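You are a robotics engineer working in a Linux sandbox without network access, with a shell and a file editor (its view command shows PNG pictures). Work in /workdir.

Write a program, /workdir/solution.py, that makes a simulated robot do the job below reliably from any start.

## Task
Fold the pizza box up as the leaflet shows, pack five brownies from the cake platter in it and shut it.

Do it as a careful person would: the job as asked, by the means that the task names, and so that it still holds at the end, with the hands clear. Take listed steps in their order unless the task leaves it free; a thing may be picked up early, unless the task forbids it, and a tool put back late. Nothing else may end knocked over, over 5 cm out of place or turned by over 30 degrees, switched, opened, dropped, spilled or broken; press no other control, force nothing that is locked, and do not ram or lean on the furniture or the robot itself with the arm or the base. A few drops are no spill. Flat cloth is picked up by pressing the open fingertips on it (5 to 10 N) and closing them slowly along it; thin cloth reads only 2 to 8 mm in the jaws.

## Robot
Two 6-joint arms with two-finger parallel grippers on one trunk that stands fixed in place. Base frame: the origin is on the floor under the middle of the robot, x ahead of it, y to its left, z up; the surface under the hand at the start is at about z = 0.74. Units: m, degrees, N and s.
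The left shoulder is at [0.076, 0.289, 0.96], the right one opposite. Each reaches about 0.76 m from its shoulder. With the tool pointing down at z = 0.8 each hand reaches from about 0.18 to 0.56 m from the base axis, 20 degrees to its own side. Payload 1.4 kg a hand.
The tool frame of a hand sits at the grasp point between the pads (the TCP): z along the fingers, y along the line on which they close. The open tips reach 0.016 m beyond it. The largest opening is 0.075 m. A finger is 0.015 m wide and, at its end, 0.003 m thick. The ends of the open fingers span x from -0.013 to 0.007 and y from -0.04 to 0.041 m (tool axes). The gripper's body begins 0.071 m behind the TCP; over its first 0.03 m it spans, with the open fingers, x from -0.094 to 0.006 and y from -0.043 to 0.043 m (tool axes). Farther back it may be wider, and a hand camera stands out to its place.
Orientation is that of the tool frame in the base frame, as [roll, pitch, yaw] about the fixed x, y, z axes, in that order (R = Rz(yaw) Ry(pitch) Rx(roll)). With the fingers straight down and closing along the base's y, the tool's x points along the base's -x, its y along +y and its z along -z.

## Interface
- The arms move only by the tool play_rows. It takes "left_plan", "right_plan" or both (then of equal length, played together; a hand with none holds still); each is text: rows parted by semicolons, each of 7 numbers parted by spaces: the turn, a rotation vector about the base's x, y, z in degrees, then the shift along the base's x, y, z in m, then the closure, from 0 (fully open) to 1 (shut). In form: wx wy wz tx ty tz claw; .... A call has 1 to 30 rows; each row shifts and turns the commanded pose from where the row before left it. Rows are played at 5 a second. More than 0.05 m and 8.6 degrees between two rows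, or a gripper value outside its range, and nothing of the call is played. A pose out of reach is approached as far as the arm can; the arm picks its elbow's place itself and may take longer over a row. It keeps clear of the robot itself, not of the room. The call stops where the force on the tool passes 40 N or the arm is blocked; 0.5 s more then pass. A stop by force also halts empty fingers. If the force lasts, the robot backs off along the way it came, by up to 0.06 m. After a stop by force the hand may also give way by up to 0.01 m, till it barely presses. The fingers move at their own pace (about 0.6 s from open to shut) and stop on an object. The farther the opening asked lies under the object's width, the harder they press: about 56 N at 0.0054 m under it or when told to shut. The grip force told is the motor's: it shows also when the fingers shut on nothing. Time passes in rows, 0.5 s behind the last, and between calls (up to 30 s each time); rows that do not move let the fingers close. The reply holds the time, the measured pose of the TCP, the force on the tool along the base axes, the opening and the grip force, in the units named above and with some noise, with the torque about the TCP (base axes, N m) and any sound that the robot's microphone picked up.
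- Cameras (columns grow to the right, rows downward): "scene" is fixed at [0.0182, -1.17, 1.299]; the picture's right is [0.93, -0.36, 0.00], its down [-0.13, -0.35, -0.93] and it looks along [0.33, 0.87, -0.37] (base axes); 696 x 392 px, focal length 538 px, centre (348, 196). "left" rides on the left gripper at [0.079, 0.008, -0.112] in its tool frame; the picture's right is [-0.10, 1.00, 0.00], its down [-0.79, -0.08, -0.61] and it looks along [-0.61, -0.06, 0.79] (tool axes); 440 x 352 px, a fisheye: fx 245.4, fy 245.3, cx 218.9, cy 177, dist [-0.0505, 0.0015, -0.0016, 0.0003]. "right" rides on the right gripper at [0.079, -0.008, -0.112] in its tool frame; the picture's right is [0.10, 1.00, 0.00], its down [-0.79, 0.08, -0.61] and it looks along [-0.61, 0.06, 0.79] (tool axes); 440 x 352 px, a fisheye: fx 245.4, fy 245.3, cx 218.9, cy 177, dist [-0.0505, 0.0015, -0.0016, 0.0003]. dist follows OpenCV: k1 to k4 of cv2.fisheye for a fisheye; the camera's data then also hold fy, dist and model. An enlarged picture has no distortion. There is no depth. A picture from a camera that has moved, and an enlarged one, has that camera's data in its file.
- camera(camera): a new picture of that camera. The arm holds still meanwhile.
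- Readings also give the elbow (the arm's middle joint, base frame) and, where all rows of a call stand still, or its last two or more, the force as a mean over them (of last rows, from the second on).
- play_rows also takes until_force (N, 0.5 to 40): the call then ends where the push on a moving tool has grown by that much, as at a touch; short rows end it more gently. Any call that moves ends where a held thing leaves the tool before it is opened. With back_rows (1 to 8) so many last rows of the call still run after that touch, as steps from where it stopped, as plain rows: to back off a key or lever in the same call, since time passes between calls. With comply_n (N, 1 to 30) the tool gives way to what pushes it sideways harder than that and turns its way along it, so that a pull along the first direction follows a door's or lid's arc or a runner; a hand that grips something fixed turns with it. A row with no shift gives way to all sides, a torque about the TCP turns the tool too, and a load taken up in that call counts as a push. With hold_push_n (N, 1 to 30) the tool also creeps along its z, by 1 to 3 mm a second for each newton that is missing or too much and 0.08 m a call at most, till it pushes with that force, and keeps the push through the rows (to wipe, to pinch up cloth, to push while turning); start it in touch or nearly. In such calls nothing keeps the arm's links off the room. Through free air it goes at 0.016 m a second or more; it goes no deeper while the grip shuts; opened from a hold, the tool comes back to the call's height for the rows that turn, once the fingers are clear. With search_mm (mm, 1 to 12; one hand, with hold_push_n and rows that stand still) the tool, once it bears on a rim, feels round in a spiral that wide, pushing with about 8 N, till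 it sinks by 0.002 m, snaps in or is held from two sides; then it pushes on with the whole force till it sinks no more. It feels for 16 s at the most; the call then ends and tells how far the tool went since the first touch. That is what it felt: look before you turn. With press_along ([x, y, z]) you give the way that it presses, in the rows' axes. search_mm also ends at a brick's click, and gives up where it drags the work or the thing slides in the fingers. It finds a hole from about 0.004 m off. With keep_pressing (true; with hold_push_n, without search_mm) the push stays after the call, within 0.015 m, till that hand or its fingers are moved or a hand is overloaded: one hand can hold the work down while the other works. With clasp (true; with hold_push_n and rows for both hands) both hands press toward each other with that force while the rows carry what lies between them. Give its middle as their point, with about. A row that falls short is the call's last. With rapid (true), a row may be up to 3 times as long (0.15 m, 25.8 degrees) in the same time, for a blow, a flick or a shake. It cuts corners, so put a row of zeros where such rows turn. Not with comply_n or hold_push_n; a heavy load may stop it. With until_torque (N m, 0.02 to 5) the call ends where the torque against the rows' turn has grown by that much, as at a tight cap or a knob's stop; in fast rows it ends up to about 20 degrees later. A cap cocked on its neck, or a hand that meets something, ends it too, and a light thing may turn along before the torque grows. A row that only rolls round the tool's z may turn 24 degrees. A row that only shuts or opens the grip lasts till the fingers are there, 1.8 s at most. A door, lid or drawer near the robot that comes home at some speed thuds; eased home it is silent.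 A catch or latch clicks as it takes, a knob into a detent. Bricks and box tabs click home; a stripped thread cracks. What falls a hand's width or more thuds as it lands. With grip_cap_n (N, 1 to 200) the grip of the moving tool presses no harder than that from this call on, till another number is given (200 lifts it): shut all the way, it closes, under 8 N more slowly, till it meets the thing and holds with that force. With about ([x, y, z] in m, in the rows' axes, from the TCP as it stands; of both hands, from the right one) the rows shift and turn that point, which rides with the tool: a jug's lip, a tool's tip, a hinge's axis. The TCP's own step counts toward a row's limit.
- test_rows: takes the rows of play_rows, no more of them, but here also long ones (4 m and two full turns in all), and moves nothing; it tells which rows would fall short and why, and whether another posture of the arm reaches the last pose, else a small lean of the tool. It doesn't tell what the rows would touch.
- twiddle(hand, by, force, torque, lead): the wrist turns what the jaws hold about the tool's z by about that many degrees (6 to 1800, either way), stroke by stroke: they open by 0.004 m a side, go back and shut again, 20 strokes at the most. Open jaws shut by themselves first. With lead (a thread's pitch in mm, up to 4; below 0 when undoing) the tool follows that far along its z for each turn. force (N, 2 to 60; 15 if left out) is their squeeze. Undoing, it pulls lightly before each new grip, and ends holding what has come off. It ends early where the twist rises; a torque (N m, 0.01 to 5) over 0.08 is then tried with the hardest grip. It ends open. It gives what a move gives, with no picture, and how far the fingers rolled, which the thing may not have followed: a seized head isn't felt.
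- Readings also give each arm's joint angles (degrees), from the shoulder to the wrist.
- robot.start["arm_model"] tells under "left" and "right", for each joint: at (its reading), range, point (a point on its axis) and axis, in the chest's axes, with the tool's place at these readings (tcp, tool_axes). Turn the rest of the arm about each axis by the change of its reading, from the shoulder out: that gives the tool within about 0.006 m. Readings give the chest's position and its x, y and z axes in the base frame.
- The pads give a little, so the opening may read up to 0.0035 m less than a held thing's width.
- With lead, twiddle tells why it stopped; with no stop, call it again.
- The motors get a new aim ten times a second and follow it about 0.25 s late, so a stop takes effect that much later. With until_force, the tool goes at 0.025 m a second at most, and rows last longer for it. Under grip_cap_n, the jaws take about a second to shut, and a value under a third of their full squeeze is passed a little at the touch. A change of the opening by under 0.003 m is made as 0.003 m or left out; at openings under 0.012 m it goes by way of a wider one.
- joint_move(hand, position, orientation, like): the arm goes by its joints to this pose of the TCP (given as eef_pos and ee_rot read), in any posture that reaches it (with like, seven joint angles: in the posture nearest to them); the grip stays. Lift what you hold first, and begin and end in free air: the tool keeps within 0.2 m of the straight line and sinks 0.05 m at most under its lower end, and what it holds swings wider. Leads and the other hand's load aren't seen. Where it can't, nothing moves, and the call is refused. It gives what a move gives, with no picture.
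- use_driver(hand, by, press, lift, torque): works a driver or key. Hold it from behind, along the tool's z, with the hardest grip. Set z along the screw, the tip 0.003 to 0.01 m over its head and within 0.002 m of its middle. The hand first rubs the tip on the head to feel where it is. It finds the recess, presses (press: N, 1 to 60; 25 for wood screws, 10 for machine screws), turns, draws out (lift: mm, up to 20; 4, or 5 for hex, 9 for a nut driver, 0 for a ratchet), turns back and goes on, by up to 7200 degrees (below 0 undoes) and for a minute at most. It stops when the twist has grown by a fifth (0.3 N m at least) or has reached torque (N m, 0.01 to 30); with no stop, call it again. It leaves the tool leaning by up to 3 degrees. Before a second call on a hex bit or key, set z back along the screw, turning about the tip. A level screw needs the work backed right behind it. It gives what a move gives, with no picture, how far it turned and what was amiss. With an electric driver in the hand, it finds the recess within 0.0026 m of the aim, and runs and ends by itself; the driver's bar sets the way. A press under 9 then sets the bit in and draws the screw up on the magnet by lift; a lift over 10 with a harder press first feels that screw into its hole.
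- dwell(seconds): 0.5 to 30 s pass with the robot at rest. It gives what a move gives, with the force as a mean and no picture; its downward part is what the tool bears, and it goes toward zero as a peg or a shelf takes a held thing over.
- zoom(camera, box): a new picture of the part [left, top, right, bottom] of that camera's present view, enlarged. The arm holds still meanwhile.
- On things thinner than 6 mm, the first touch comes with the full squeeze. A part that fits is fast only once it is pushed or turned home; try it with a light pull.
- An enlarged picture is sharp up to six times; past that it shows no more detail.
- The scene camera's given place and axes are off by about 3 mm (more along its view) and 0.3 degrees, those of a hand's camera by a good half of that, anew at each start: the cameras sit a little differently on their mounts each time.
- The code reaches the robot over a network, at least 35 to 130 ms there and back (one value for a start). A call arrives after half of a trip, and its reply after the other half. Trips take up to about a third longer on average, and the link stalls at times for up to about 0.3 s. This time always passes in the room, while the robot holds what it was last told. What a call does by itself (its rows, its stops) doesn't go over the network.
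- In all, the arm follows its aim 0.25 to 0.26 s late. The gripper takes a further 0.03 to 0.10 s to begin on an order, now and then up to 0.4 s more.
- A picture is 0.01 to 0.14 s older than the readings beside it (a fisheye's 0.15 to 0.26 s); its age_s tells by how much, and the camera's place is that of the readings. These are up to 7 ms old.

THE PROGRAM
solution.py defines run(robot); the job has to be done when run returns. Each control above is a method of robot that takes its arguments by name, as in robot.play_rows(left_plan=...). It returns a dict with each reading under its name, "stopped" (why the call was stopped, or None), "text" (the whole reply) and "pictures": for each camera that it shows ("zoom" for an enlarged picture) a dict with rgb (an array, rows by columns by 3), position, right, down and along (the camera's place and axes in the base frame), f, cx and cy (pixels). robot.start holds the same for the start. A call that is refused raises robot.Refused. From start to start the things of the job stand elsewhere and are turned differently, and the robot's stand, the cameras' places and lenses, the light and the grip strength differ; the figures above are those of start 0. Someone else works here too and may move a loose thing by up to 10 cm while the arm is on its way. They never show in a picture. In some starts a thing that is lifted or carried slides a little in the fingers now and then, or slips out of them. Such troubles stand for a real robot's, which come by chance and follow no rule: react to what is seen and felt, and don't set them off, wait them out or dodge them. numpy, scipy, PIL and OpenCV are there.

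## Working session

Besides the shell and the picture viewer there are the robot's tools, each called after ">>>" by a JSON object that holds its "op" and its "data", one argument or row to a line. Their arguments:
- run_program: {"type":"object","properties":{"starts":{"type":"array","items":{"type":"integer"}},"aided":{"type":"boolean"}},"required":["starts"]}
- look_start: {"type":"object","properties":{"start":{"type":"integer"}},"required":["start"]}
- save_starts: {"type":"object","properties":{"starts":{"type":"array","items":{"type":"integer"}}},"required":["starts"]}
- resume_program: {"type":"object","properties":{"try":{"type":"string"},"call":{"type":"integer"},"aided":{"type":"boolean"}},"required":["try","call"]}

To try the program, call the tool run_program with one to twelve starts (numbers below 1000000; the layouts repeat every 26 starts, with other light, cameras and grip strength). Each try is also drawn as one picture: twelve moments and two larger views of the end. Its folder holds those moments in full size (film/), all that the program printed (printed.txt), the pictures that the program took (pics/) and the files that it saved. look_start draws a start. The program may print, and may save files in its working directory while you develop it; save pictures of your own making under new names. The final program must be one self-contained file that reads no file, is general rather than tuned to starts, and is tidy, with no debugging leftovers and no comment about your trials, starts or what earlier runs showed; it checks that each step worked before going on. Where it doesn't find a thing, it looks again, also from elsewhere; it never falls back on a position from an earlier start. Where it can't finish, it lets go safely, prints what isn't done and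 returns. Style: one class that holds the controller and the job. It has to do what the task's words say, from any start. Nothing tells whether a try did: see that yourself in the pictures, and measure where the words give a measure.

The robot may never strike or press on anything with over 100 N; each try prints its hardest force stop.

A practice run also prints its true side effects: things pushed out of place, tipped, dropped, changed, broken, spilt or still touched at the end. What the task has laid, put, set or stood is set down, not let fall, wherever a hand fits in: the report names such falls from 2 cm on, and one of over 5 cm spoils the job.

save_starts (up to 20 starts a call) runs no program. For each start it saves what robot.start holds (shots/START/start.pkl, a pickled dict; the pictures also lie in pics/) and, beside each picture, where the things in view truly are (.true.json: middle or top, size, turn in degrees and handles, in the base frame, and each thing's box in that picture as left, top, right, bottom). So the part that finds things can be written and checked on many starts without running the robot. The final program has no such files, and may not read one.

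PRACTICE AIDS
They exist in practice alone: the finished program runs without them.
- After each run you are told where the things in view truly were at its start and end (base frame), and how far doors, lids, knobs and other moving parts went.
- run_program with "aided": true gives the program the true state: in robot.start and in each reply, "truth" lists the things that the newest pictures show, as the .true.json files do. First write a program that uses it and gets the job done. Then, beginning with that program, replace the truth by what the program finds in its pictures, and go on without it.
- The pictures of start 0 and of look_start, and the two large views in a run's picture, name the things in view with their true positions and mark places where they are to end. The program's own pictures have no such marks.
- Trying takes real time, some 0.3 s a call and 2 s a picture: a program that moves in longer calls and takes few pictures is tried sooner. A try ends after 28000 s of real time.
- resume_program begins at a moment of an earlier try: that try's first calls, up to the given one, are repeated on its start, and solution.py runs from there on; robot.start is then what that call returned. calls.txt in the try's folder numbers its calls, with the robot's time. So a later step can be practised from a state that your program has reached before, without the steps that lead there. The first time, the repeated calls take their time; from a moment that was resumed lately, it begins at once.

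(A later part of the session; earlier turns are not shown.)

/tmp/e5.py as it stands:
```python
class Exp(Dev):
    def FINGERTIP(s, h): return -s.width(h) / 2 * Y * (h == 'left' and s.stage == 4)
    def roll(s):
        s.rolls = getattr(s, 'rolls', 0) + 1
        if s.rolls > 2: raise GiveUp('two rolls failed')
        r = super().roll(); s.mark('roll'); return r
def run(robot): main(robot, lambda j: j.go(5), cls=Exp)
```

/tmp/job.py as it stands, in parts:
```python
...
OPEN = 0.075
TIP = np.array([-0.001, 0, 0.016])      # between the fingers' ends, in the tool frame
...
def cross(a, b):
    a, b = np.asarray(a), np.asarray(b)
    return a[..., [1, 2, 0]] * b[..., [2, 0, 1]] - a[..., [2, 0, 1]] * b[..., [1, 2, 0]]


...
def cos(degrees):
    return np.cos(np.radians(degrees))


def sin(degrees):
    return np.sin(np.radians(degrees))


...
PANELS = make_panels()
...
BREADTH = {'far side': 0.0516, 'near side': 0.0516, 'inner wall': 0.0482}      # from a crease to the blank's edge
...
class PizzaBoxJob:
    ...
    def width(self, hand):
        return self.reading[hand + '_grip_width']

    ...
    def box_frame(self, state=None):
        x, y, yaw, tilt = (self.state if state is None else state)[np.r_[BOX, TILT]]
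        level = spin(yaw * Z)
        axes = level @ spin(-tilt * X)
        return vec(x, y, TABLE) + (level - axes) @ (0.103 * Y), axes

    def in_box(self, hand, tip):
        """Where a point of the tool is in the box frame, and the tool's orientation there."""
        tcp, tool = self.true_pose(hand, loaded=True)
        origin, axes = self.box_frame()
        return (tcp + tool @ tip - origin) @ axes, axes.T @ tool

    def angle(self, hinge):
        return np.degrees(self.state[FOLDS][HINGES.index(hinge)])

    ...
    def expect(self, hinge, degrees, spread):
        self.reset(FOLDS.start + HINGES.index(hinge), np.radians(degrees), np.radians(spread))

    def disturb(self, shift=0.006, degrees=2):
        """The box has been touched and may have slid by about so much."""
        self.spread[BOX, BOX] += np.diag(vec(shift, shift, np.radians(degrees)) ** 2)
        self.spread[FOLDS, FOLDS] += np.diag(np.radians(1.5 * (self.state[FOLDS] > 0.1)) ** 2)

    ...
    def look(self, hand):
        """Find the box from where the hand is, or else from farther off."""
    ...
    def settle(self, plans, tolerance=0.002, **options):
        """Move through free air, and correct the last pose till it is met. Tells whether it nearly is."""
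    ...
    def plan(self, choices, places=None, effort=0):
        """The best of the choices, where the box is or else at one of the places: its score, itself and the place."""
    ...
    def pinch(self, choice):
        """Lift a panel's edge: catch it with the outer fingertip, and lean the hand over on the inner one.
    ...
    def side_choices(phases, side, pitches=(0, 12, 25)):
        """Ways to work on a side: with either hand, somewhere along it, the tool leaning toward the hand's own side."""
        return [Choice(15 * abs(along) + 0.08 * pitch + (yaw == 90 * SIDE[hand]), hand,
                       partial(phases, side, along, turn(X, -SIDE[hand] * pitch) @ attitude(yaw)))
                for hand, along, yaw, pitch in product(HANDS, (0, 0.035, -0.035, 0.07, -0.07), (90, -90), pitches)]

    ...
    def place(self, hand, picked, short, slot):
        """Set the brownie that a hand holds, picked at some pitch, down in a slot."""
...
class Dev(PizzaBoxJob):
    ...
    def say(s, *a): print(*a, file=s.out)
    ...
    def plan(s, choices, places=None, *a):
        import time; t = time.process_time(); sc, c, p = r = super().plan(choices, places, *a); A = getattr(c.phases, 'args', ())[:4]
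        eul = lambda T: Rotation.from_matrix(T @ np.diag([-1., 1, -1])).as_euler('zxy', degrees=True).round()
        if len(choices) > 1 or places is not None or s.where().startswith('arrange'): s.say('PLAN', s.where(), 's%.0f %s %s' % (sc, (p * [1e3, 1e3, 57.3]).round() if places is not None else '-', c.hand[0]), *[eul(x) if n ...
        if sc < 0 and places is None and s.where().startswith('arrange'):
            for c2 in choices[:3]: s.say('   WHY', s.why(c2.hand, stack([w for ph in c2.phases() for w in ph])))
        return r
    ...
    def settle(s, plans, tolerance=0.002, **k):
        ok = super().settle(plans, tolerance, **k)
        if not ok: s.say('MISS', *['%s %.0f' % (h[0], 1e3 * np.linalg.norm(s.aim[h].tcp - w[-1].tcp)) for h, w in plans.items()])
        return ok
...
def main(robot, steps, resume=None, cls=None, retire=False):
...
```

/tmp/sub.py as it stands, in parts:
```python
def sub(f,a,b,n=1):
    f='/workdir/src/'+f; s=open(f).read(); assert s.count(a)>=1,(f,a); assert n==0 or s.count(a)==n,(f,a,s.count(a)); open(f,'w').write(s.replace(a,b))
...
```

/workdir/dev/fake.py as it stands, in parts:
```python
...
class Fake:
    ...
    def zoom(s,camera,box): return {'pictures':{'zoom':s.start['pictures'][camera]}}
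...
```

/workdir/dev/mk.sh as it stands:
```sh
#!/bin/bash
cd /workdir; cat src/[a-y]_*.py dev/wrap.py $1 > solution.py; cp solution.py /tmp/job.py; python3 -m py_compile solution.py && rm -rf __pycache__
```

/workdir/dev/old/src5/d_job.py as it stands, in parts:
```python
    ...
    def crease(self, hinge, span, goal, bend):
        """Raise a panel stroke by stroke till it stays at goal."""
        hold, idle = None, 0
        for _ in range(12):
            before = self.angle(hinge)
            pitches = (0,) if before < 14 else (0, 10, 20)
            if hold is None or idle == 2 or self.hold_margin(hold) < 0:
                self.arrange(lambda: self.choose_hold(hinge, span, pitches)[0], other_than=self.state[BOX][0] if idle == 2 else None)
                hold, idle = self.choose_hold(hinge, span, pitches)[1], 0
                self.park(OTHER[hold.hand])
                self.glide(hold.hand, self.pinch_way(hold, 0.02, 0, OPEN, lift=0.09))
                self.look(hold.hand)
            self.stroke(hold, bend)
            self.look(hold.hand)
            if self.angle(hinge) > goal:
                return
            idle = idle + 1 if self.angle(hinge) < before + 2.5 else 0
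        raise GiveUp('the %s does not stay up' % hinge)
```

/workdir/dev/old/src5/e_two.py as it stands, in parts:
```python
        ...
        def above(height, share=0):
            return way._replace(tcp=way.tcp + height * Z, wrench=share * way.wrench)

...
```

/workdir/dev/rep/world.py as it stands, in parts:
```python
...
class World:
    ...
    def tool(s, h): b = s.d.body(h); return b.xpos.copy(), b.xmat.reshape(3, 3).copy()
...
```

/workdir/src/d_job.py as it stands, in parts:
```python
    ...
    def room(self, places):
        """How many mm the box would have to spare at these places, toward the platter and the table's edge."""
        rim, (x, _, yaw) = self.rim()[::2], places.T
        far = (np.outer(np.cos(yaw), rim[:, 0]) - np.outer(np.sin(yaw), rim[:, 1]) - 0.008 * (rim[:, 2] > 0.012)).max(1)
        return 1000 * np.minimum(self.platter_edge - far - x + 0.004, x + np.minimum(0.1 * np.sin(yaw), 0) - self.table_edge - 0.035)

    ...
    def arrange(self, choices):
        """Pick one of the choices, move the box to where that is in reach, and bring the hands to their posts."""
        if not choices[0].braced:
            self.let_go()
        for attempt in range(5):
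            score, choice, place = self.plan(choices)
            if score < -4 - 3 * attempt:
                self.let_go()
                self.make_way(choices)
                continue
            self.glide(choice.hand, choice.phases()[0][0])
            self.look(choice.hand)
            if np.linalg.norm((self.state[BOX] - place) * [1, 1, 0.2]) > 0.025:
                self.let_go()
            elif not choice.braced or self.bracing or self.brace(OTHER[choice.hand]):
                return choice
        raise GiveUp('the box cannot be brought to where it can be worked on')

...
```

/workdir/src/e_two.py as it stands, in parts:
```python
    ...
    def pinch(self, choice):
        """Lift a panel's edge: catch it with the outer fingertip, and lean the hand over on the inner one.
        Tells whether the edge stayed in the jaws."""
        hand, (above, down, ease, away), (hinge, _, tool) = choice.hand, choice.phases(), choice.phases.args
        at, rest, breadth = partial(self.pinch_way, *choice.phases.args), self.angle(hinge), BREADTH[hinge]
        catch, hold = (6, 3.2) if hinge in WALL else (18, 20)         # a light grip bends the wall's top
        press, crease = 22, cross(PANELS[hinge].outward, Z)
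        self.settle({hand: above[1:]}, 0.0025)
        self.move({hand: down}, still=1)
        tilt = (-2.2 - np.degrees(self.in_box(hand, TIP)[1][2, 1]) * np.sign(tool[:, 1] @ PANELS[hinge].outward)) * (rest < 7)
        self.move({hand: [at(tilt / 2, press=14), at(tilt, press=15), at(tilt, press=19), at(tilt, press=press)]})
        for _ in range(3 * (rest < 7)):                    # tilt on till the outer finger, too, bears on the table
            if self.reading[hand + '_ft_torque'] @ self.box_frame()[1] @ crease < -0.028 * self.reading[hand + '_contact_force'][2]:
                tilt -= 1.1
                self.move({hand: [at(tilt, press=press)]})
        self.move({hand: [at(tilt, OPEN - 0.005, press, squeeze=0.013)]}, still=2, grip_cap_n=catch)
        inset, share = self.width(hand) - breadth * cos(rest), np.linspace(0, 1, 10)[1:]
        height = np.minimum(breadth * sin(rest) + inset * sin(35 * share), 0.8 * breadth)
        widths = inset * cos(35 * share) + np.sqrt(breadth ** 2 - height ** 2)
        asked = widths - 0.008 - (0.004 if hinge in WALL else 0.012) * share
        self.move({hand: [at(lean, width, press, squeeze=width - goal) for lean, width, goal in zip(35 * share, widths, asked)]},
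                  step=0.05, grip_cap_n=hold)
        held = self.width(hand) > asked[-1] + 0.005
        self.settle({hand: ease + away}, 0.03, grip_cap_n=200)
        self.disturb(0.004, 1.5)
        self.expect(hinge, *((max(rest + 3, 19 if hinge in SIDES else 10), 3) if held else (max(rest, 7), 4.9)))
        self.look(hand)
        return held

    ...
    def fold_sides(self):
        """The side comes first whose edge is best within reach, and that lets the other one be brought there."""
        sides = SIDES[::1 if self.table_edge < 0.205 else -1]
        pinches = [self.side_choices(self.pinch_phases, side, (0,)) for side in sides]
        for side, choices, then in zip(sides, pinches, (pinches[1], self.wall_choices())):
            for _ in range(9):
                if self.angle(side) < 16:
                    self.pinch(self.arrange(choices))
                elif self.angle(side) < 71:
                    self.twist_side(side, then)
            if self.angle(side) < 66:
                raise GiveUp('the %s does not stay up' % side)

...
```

```bash
cd /workdir; grep -n "arrange.*SEE" runs/065_start23/log.txt | cut -c1-110 | sed -n 7,10p; cat > /tmp/x4.py <<'E'
class Exp(Dev):
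    def FINGERTIP(s, h): return s.sg * s.width(h) / 2 * Y
    def move(s, plans, *a, **k):
        (h, w), = plans.items()
        if len(w) == 9 and k.get('step') == 0.05:
            ims = [s.robot.zoom(camera=h, box=[130, 110, 310, 200])['pictures']['zoom']['rgb']]
            for i in range(0, 9, 2):
                super().move({h: w[i:i + 2]}, *a, **k); s.say('   asked', w[min(i + 1, 8)].width, 'T', s.reading[h + '_ft_torque'], 'lean', np.degrees(s.in_box(h, TIP)[1][2, 1]))
                ims.append(s.robot.zoom(camera=h, box=[130, 110, 310, 200])['pictures']['zoom']['rgb'])
            cv2.imwrite('/tmp/a.png' if 0 else 'z.png', np.vstack([np.hstack(ims[i:i + 3]) for i in (0, 3)])[..., ::-1])
            return True
        return super().move(plans, *a, **k)
def steps(j):
    c = j.plan(j.side_choices(j.pinch_phases, 'far side', (0,)))[1]; j.sg = -np.sign(c.phases.args[2][0, 1]); j.pinch(c)
def run(robot): main(robot, steps, '065', cls=Exp)
E
dev/mk.sh /tmp/x4.py
```

```text
97:#85 t162 arrange:913  SEE r ok 0.98 129  est 367,0,-0.9 fS~5(6)±3 nS~75(76)±1 nFE~-2(-3)±2 nBE~-6(-3)±2
109:#96 t186 arrange:913  SEE l ok 0.89 143  est 361,2,-0.8 fS~7(6)±3 nS~75(76)±2 nFE~-2(-3)±2 nBE~-6(-3)±2
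119:#105 t206 arrange:913  SEE l ok 0.90 141  est 357,2,-0.1 fS~8(7)±3 nS~75(76)±2 nFE~-3(-3)±2 nBE~-6(-3)±2
129:#114 t224 arrange:913  SEE l ok 0.94 148  est 354,2,0.4 fS~7(7)±3 nS~74(76)±2 nFE~-4(-3)±2 nBE~-6(-3)±2
```

>>> {"op": "resume_program", "data": {
  "try": "065_start23",
  "call": 105,
  "aided": true
}}

```text
start 23: the program ran to its end; ended at 227 s after 17 calls; force stops 1, the hardest at 40 N; side effects: none; picture: runs/066_start23/film.png
truly, at the start (base frame, m): pizza box middle [0.452, 0.036, 0.741], turned 173.0 degrees; brownie middle [0.664, 0.133, 0.757], turned -92.0 degrees; pizza box inside top [0.451, 0.034, 0.743], turned 173.0 degrees; brownie middle [0.665, 0.055, 0.757], turned -91.0 degrees; brownie middle [0.666, -0.022, 0.757], turned -88.0 degrees; brownie middle [0.666, 0.21, 0.757], turned -87.0 degrees; brownie middle [0.665, -0.1, 0.757], turned -87.0 degrees; pizza box right front ear middle [0.345, 0.176, 0.741], turned to -0.0 degrees (shut 90.0, open 0.0); pizza box right back ear middle [0.316, -0.076, 0.741], turned to 0.0 degrees (shut 90.0, open 0.0); pizza box right side middle [0.33, 0.05, 0.741], turned to 0.0 degrees (shut 90.0, open 0.0); pizza box right lid wing middle [0.311, -0.202, 0.741], turned to 0.0 degrees (shut 90.0, open 0.0); pizza box front wall middle [0.466, 0.162, 0.741], turned to -0.0 degrees (shut 90.0, open 0.0); pizza box wall top middle [0.47, 0.191, 0.741], turned to -0.0 degrees (shut 90.0, open 0.0); pizza box inner wall middle [0.473, 0.219, 0.741], turned to 0.0 degrees (shut 90.0, open 0.0); pizza box back wall middle [0.437, -0.091, 0.741], turned to -0.0 degrees (shut 90.0, open 0.0); pizza box lid middle [0.423, -0.212, 0.741], turned to 0.0 degrees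 (shut 90.0, open 0.0)
truly, at the end (base frame, m): pizza box middle [0.354, -0.001, 0.741], turned -180.0 degrees; brownie middle [0.664, 0.133, 0.757], turned -92.0 degrees; pizza box inside top [0.354, -0.003, 0.743], turned -180.0 degrees; brownie middle [0.665, 0.055, 0.757], turned -91.0 degrees; brownie middle [0.666, -0.022, 0.757], turned -88.0 degrees; brownie middle [0.666, 0.21, 0.757], turned -87.0 degrees; brownie middle [0.665, -0.1, 0.757], turned -87.0 degrees; pizza box left front ear middle [0.475, 0.127, 0.745], turned to 0.0 degrees (shut 90.0, open 0.0); pizza box left side middle [0.476, -0.001, 0.745], turned to 7.0 degrees (shut 90.0, open 0.0); pizza box front wall middle [0.353, 0.126, 0.742], turned to 0.1 degrees (shut 90.0, open 0.0); pizza box wall top middle [0.353, 0.155, 0.742], turned to -0.0 degrees (shut 90.0, open 0.0); pizza box inner wall middle [0.353, 0.183, 0.742], turned to -0.0 degrees (shut 90.0, open 0.0); cake platter middle [0.665, 0.055, 0.743], turned -90.0 degrees; pizza box left back ear middle [0.476, -0.128, 0.745], turned to 0.2 degrees (shut 90.0, open 0.0); pizza box right front ear middle [0.249, 0.126, 0.766], turned to -3.2 degrees (shut 90.0, open 0.0); pizza box right side middle [0.251, -0.002, 0.766], turned to 75.7 degrees (shut 90.0, open 0.0)
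truly, parts that move: pizza box right front ear turns from 90 (shut) to 0 (open) degrees: -0 at the start, -12.7 to -0 on the way, -3.2 at the end; pizza box right back ear turns from 90 (shut) to 0 (open) degrees: 0 at the start, -12.8 to 0 on the way, -3.3 at the end; pizza box right side turns from 90 (shut) to 0 (open) degrees: 0 at the start, 0 to 143.3 on the way, 75.7 at the end; pizza box right lid wing turns from 90 (shut) to 0 (open) degrees: 0 at the start, 0 to 0 on the way, 0 at the end; pizza box front wall turns from 90 (shut) to 0 (open) degrees: -0 at the start, -0 to 0.6 on the way, 0.1 at the end; pizza box wall top turns from 90 (shut) to 0 (open) degrees: -0 at the start, -0.1 to -0 on the way, -0 at the end; pizza box inner wall turns from 90 (shut) to 0 (open) degrees: 0 at the start, 0 to 0 on the way, -0 at the end; pizza box back wall turns from 90 (shut) to 0 (open) degrees: -0 at the start, -0.1 to 0.5 on the way, 0 at the end
MARK end #122 t227 nFE=-3 nBE=-3 nS=76 fS=7;
```

```bash
cd /workdir; d=$(ls -d runs/066*); cut -c1-130 $d/log.txt; python3 -c "
import cv2;i=cv2.imread('$d/z.png');cv2.imwrite('/tmp/a.png',cv2.resize(i,(1350,int(1350*i.shape[0]/i.shape[1]))))"
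```

```text
resumed at call 105 t 205.5 205.7
PLAN steps:1875 s11 - l far side 0.07 [-90.   0.   0.] cpu0.0
#106 t207 pinch:1026 B358,0,0.0 fS=7 nFE=-3 nS=76 |l 78,70,17 w75.0 g0 F-0,-1,0 
#107 t209 pinch:1027  |l 76,69,5 w75.0 g0 F0,0,16 
#108 t211 pinch:1029  |l 77,69,6 w75.0 g0 F2,-0,25 
#109 t217 pinch:1034  |l 76,69,5 w70.3 g15 F1,0,22 
#111 t218 pinch:1039 fS=18 |l 77,68,5 w69.6 g16 F4,-1,23 
   asked 0.05904244658453255 T [0.17, 0.87, 0.03] lean 7.266423367516807
#113 t220 pinch:1039 B354,-1,0.0 fS=7 |l 82,67,6 w54.1 g0 F1,0,17 
   asked 0.05530989634357558 T [0.02, 0.41, -0.02] lean 14.630227929224095
#115 t222 pinch:1039  |l 83,66,7 w50.5 g0 F3,-0,18 
   asked 0.05112892376383693 T [0.01, 0.34, -0.01] lean 22.101692891074126
#117 t223 pinch:1039  |l 83,66,8 w45.6 g0 F1,-1,17 
   asked 0.04654083483648086 T [-0.04, 0.26, -0.06] lean 29.047461507396825
#119 t224 pinch:1039  |l 82,66,8 w45.6 g0 F-0,-2,17 
   asked 0.04411080235161442 T [-0.03, 0.25, 0.09] lean 32.110243554588116
#121 t227 pinch:1042  |l 75,71,87 w75.0 g0 F-3,2,-0 
#122 t227 pinch:1045  SEE l ok 0.87 139  est 353,1,0.5 fS~8(7)±3 nS~74(76)±2 nFE~-3(-3)±2 nBE~-6(-3)±2
MARK end #122 t227 nFE=-3 nBE=-3 nS=76 fS=7
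```

View /tmp/a.png

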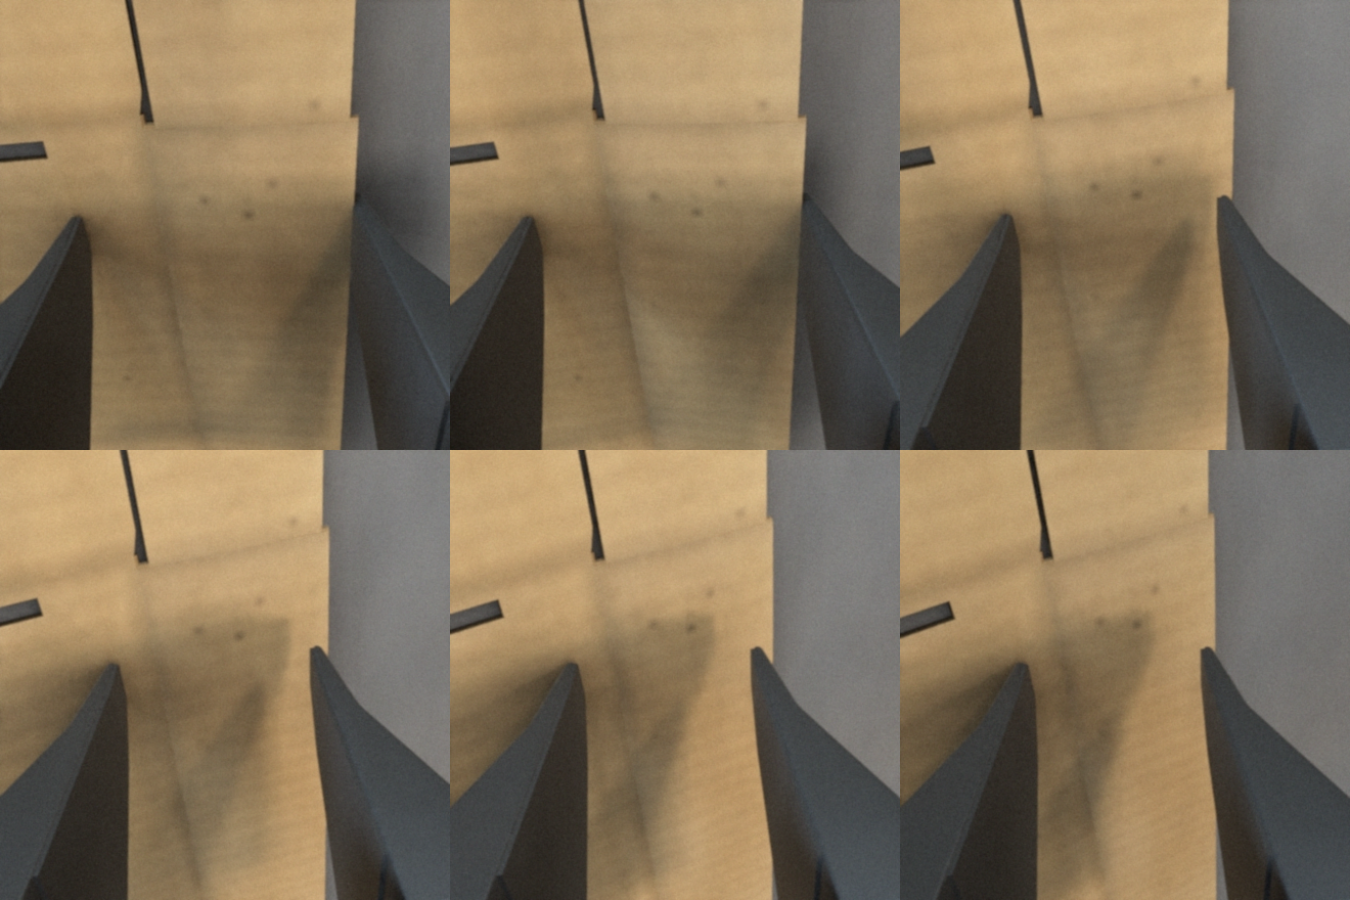

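```bash
cd /workdir; cat > /tmp/x4.py <<'E'
class Exp(Dev):
    def FINGERTIP(s, h): return s.sg * s.width(h) / 2 * Y
    def trial(self, choice, tilt, cap):
        hand, (above, down, ease, away), (hinge, _, tool) = choice.hand, choice.phases(), choice.phases.args
        at, rest, breadth = partial(self.pinch_way, *choice.phases.args), self.angle(hinge), BREADTH[hinge]
        press, crease = 22, cross(PANELS[hinge].outward, Z)
        self.settle({hand: above[1:]}, 0.0025)
        self.move({hand: down}, still=1)
        for t in np.arange(-1.5, tilt - 0.1, -1.5):
            self.move({hand: [at(t, press=press)]}); self.say('   tilt', t, 'T %.2f' % (self.reading[hand + '_ft_torque'] @ self.box_frame()[1] @ crease), 'lean %.1f' % np.degrees(self.in_box(hand, TIP)[1][2, 1]))
        self.move({hand: [at(tilt, OPEN - 0.005, press, squeeze=0.013)]}, still=2, grip_cap_n=cap)
        self.ims.append(self.robot.zoom(camera=hand, box=[230, 130, 310, 170])['pictures']['zoom']['rgb'])
        inset, share = self.width(hand) - breadth * cos(rest), np.linspace(0, 1, 10)[1:]
        height = np.minimum(breadth * sin(rest) + inset * sin(35 * share), 0.8 * breadth)
        widths = inset * cos(35 * share) + np.sqrt(breadth ** 2 - height ** 2)
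        asked = widths - 0.008 - 0.012 * share
        self.move({hand: [at(lean, width, press, squeeze=width - goal) for lean, width, goal in zip(35 * share, widths, asked)]}, step=0.05, grip_cap_n=cap)
        self.settle({hand: ease + away}, 0.03, grip_cap_n=200)
        self.disturb(0.004, 1.5); self.expect(hinge, self.robot.ang[hinge], 1)
        self.look(hand)
def steps(j):
    j.ims = []
    c = j.plan(j.side_choices(j.pinch_phases, 'far side', (0,)))[1]; j.sg = -np.sign(c.phases.args[2][0, 1])
    for tilt in (-3, -7.5):
        j.trial(c, tilt, 14)
    cv2.imwrite('z.png', np.hstack(j.ims)[..., ::-1]); del j.ims
def run(robot): main(robot, steps, '065', cls=Exp)
E
dev/mk.sh /tmp/x4.py
```

```text
(no output)
```

>>> {"op": "resume_program", "data": {
  "try": "065_start23",
  "call": 105,
  "aided": true
}}

```text
start 23: the program ran to its end; ended at 240 s after 21 calls; force stops 0; side effects: none; picture: runs/067_start23/film.png
truly, at the start (base frame, m): pizza box middle [0.452, 0.036, 0.741], turned 173.0 degrees; brownie middle [0.664, 0.133, 0.757], turned -92.0 degrees; pizza box inside top [0.451, 0.034, 0.743], turned 173.0 degrees; brownie middle [0.665, 0.055, 0.757], turned -91.0 degrees; brownie middle [0.666, -0.022, 0.757], turned -88.0 degrees; brownie middle [0.666, 0.21, 0.757], turned -87.0 degrees; brownie middle [0.665, -0.1, 0.757], turned -87.0 degrees; pizza box right front ear middle [0.345, 0.176, 0.741], turned to -0.0 degrees (shut 90.0, open 0.0); pizza box right back ear middle [0.316, -0.076, 0.741], turned to 0.0 degrees (shut 90.0, open 0.0); pizza box right side middle [0.33, 0.05, 0.741], turned to 0.0 degrees (shut 90.0, open 0.0); pizza box right lid wing middle [0.311, -0.202, 0.741], turned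 to 0.0 degrees (shut 90.0, open 0.0); pizza box front wall middle [0.466, 0.162, 0.741], turned to -0.0 degrees (shut 90.0, open 0.0); pizza box wall top middle [0.47, 0.191, 0.741], turned to -0.0 degrees (shut 90.0, open 0.0); pizza box inner wall middle [0.473, 0.219, 0.741], turned to 0.0 degrees (shut 90.0, open 0.0); pizza box back wall middle [0.437, -0.091, 0.741], turned to -0.0 degrees (shut 90.0, open 0.0); pizza box lid middle [0.423, -0.212, 0.741], turned to 0.0 degrees (shut 90.0, open 0.0)
truly, at the end (base frame, m): pizza box middle [0.343, -0.003, 0.742], turned -179.0 degrees; brownie middle [0.664, 0.133, 0.757], turned -92.0 degrees; pizza box inside top [0.343, -0.004, 0.743], turned -179.0 degrees; brownie middle [0.665, 0.055, 0.757], turned -91.0 degrees; brownie middle [0.666, -0.022, 0.757], turned -88.0 degrees; brownie middle [0.666, 0.21, 0.757], turned -87.0 degrees; brownie middle [0.665, -0.1, 0.757], turned -87.0 degrees; pizza box left front ear middle [0.46, 0.127, 0.752], turned to 0.0 degrees (shut 90.0, open 0.0); pizza box left side middle [0.463, 0.0, 0.752], turned to 23.5 degrees (shut 90.0, open 0.0); pizza box front wall middle [0.34, 0.125, 0.742], turned to 0.1 degrees (shut 90.0, open 0.0); pizza box wall top middle [0.34, 0.153, 0.742], turned to -0.0 degrees (shut 90.0, open 0.0); pizza box inner wall middle [0.339, 0.182, 0.742], turned to -0.0 degrees (shut 90.0, open 0.0); pizza box left back ear middle [0.465, -0.127, 0.752], turned to 0.2 degrees (shut 90.0, open 0.0); cake platter middle [0.665, 0.055, 0.743], turned -90.0 degrees; pizza box right front ear middle [0.236, 0.123, 0.766], turned to -3.1 degrees (shut 90.0, open 0.0); pizza box right side middle [0.24, -0.005, 0.766], turned to 75.7 degrees (shut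 90.0, open 0.0)
truly, parts that move: pizza box right front ear turns from 90 (shut) to 0 (open) degrees: -0 at the start, -3.2 to -0 on the way, -3.1 at the end; pizza box right back ear turns from 90 (shut) to 0 (open) degrees: 0 at the start, 0 to 0 on the way, 0 at the end; pizza box right side turns from 90 (shut) to 0 (open) degrees: 0 at the start, 0 to 75.9 on the way, 75.7 at the end; pizza box right lid wing turns from 90 (shut) to 0 (open) degrees: 0 at the start, 0 to 0 on the way, 0 at the end; pizza box front wall turns from 90 (shut) to 0 (open) degrees: -0 at the start, -0 to 0.1 on the way, 0.1 at the end; pizza box wall top turns from 90 (shut) to 0 (open) degrees: -0 at the start, -0 to -0 on the way, -0 at the end; pizza box inner wall turns from 90 (shut) to 0 (open) degrees: 0 at the start, 0 to 0 on the way, -0 at the end; pizza box back wall turns from 90 (shut) to 0 (open) degrees: -0 at the start, -0 to -0 on the way, -0 at the end
MARK end #126 t240 nFE=-3 nBE=-3 nS=76 fS=24;
```

```bash
cd /workdir; d=$(ls -d runs/067*); cut -c1-100 $d/log.txt | sed -E 's/ t[0-9]+ [a-z]+:[0-9]+//' | tr '\n' ';' | tr -s ' '
```

```text
resumed at call 105 t 205.5 205.7;PLAN steps:1884 s11 - l far side 0.07 [-90. 0. 0.] cpu0.0;#106 B358,0,0.0 fS=7 nFE=-3 nS=76 |l 78,71,16 w75.0 g0 F1,-1,1 ;#107 |l 76,69,5 w75.0 g0 F-1,0,16 ;#108 |l 77,70,5 w75.0 g0 F-2,0,24 ; tilt -1.5 T -0.87 lean -1.6;#109 |l 77,70,5 w74.2 g0 F-8,1,22 ; tilt -3.0 T 0.79 lean -2.6;#110 B360,0,-1.0 |l 82,68,6 w67.9 g11 F1,-2,22 ;#112 B355,-1,0.0 fS=18 |l 86,66,7 w48.9 g0 F3,0,12 ;#113 B353,-1,0.0 |l 75,70,87 w75.0 g0 F-2,0,-1 ;#114 SEE l ok 0.86 134 est 352,1,0.8 fS~18(18)±1 nS~74(76)±2 nFE~-3(-3)±2 nBE~-6(-;#115 |l 76,69,16 w75.0 g0 F0,0,1 ;#116 |l 74,71,5 w75.0 g0 F-1,0,16 ;#117 |l 74,71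,5 w75.0 g0 F-1,0,22 ; tilt -1.5 T -0.82 lean -1.6;#118 |l 76,70,6 w74.2 g0 F-6,1,23 ; tilt -3.0 T 0.77 lean -2.3;#119 |l 75,71,7 w74.1 g0 F-8,2,24 ; tilt -4.5 T 0.85 lean -3.5;#120 |l 75,71,8 w74.1 g0 F-8,1,24 ; tilt -6.0 T 0.90 lean -4.6;#121 |l 75,71,10 w74.0 g0 F-9,1,24 ; tilt -7.5 T 0.84 lean -5.9;#122 |l 92,71,6 w56.3 g0 F-7,2,21 ;#124 B346,-3,1.0 fS=54 |l 90,66,8 w45.0 g12 F4,-1,13 ;#125 B343,-3,1.0 fS=24 |l 74,71,86 w74.5 g0 F-2,2,-0 ;#126 SEE l ok 0.90 139 est 342,-0,1.7 fS~24(24)±1 nS~74(76)±2 nFE~-4(-3)±2 nBE~-6(;MARK end #126 t240 nFE=-3 nBE=-3 nS=76 fS=24;
```

```bash
cd /workdir; touch /tmp/evo19.stop; python3 - <<'E'
exec(open('/tmp/sub.py').read())
sub('e_two.py','(18, 20)         #','(14, 14)             #')
sub('e_two.py','''tilt = (-2.2 - np.degrees(self.in_box(hand, TIP)[1][2, 1]) * np.sign(tool[:, 1] @ PANELS[hinge].outward)) * (rest < 7)''','''tilt = -2.2 - np.degrees(self.in_box(hand, TIP)[1][2, 1]) * np.sign(tool[:, 1] @ PANELS[hinge].outward)''')
sub('e_two.py','''for _ in range(3 * (rest < 7)):                    #''','''for _ in range(4):                                 #''')
sub('e_two.py','''< -0.028 * self.reading''','''< -0.02 * self.reading''')
sub('e_two.py','for _ in range(9):\n                if self.angle(side) < 16','for _ in range(12):\n                if self.angle(side) < 16')
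sub('d_job.py','''            if score < -4 - 3 * attempt:''','''            if score < -4 - 3 * attempt or self.room(place[None])[0] < -6 - 15 * attempt:''')
E
dev/mk.sh /tmp/e5.py
```

```text
(no output)
```

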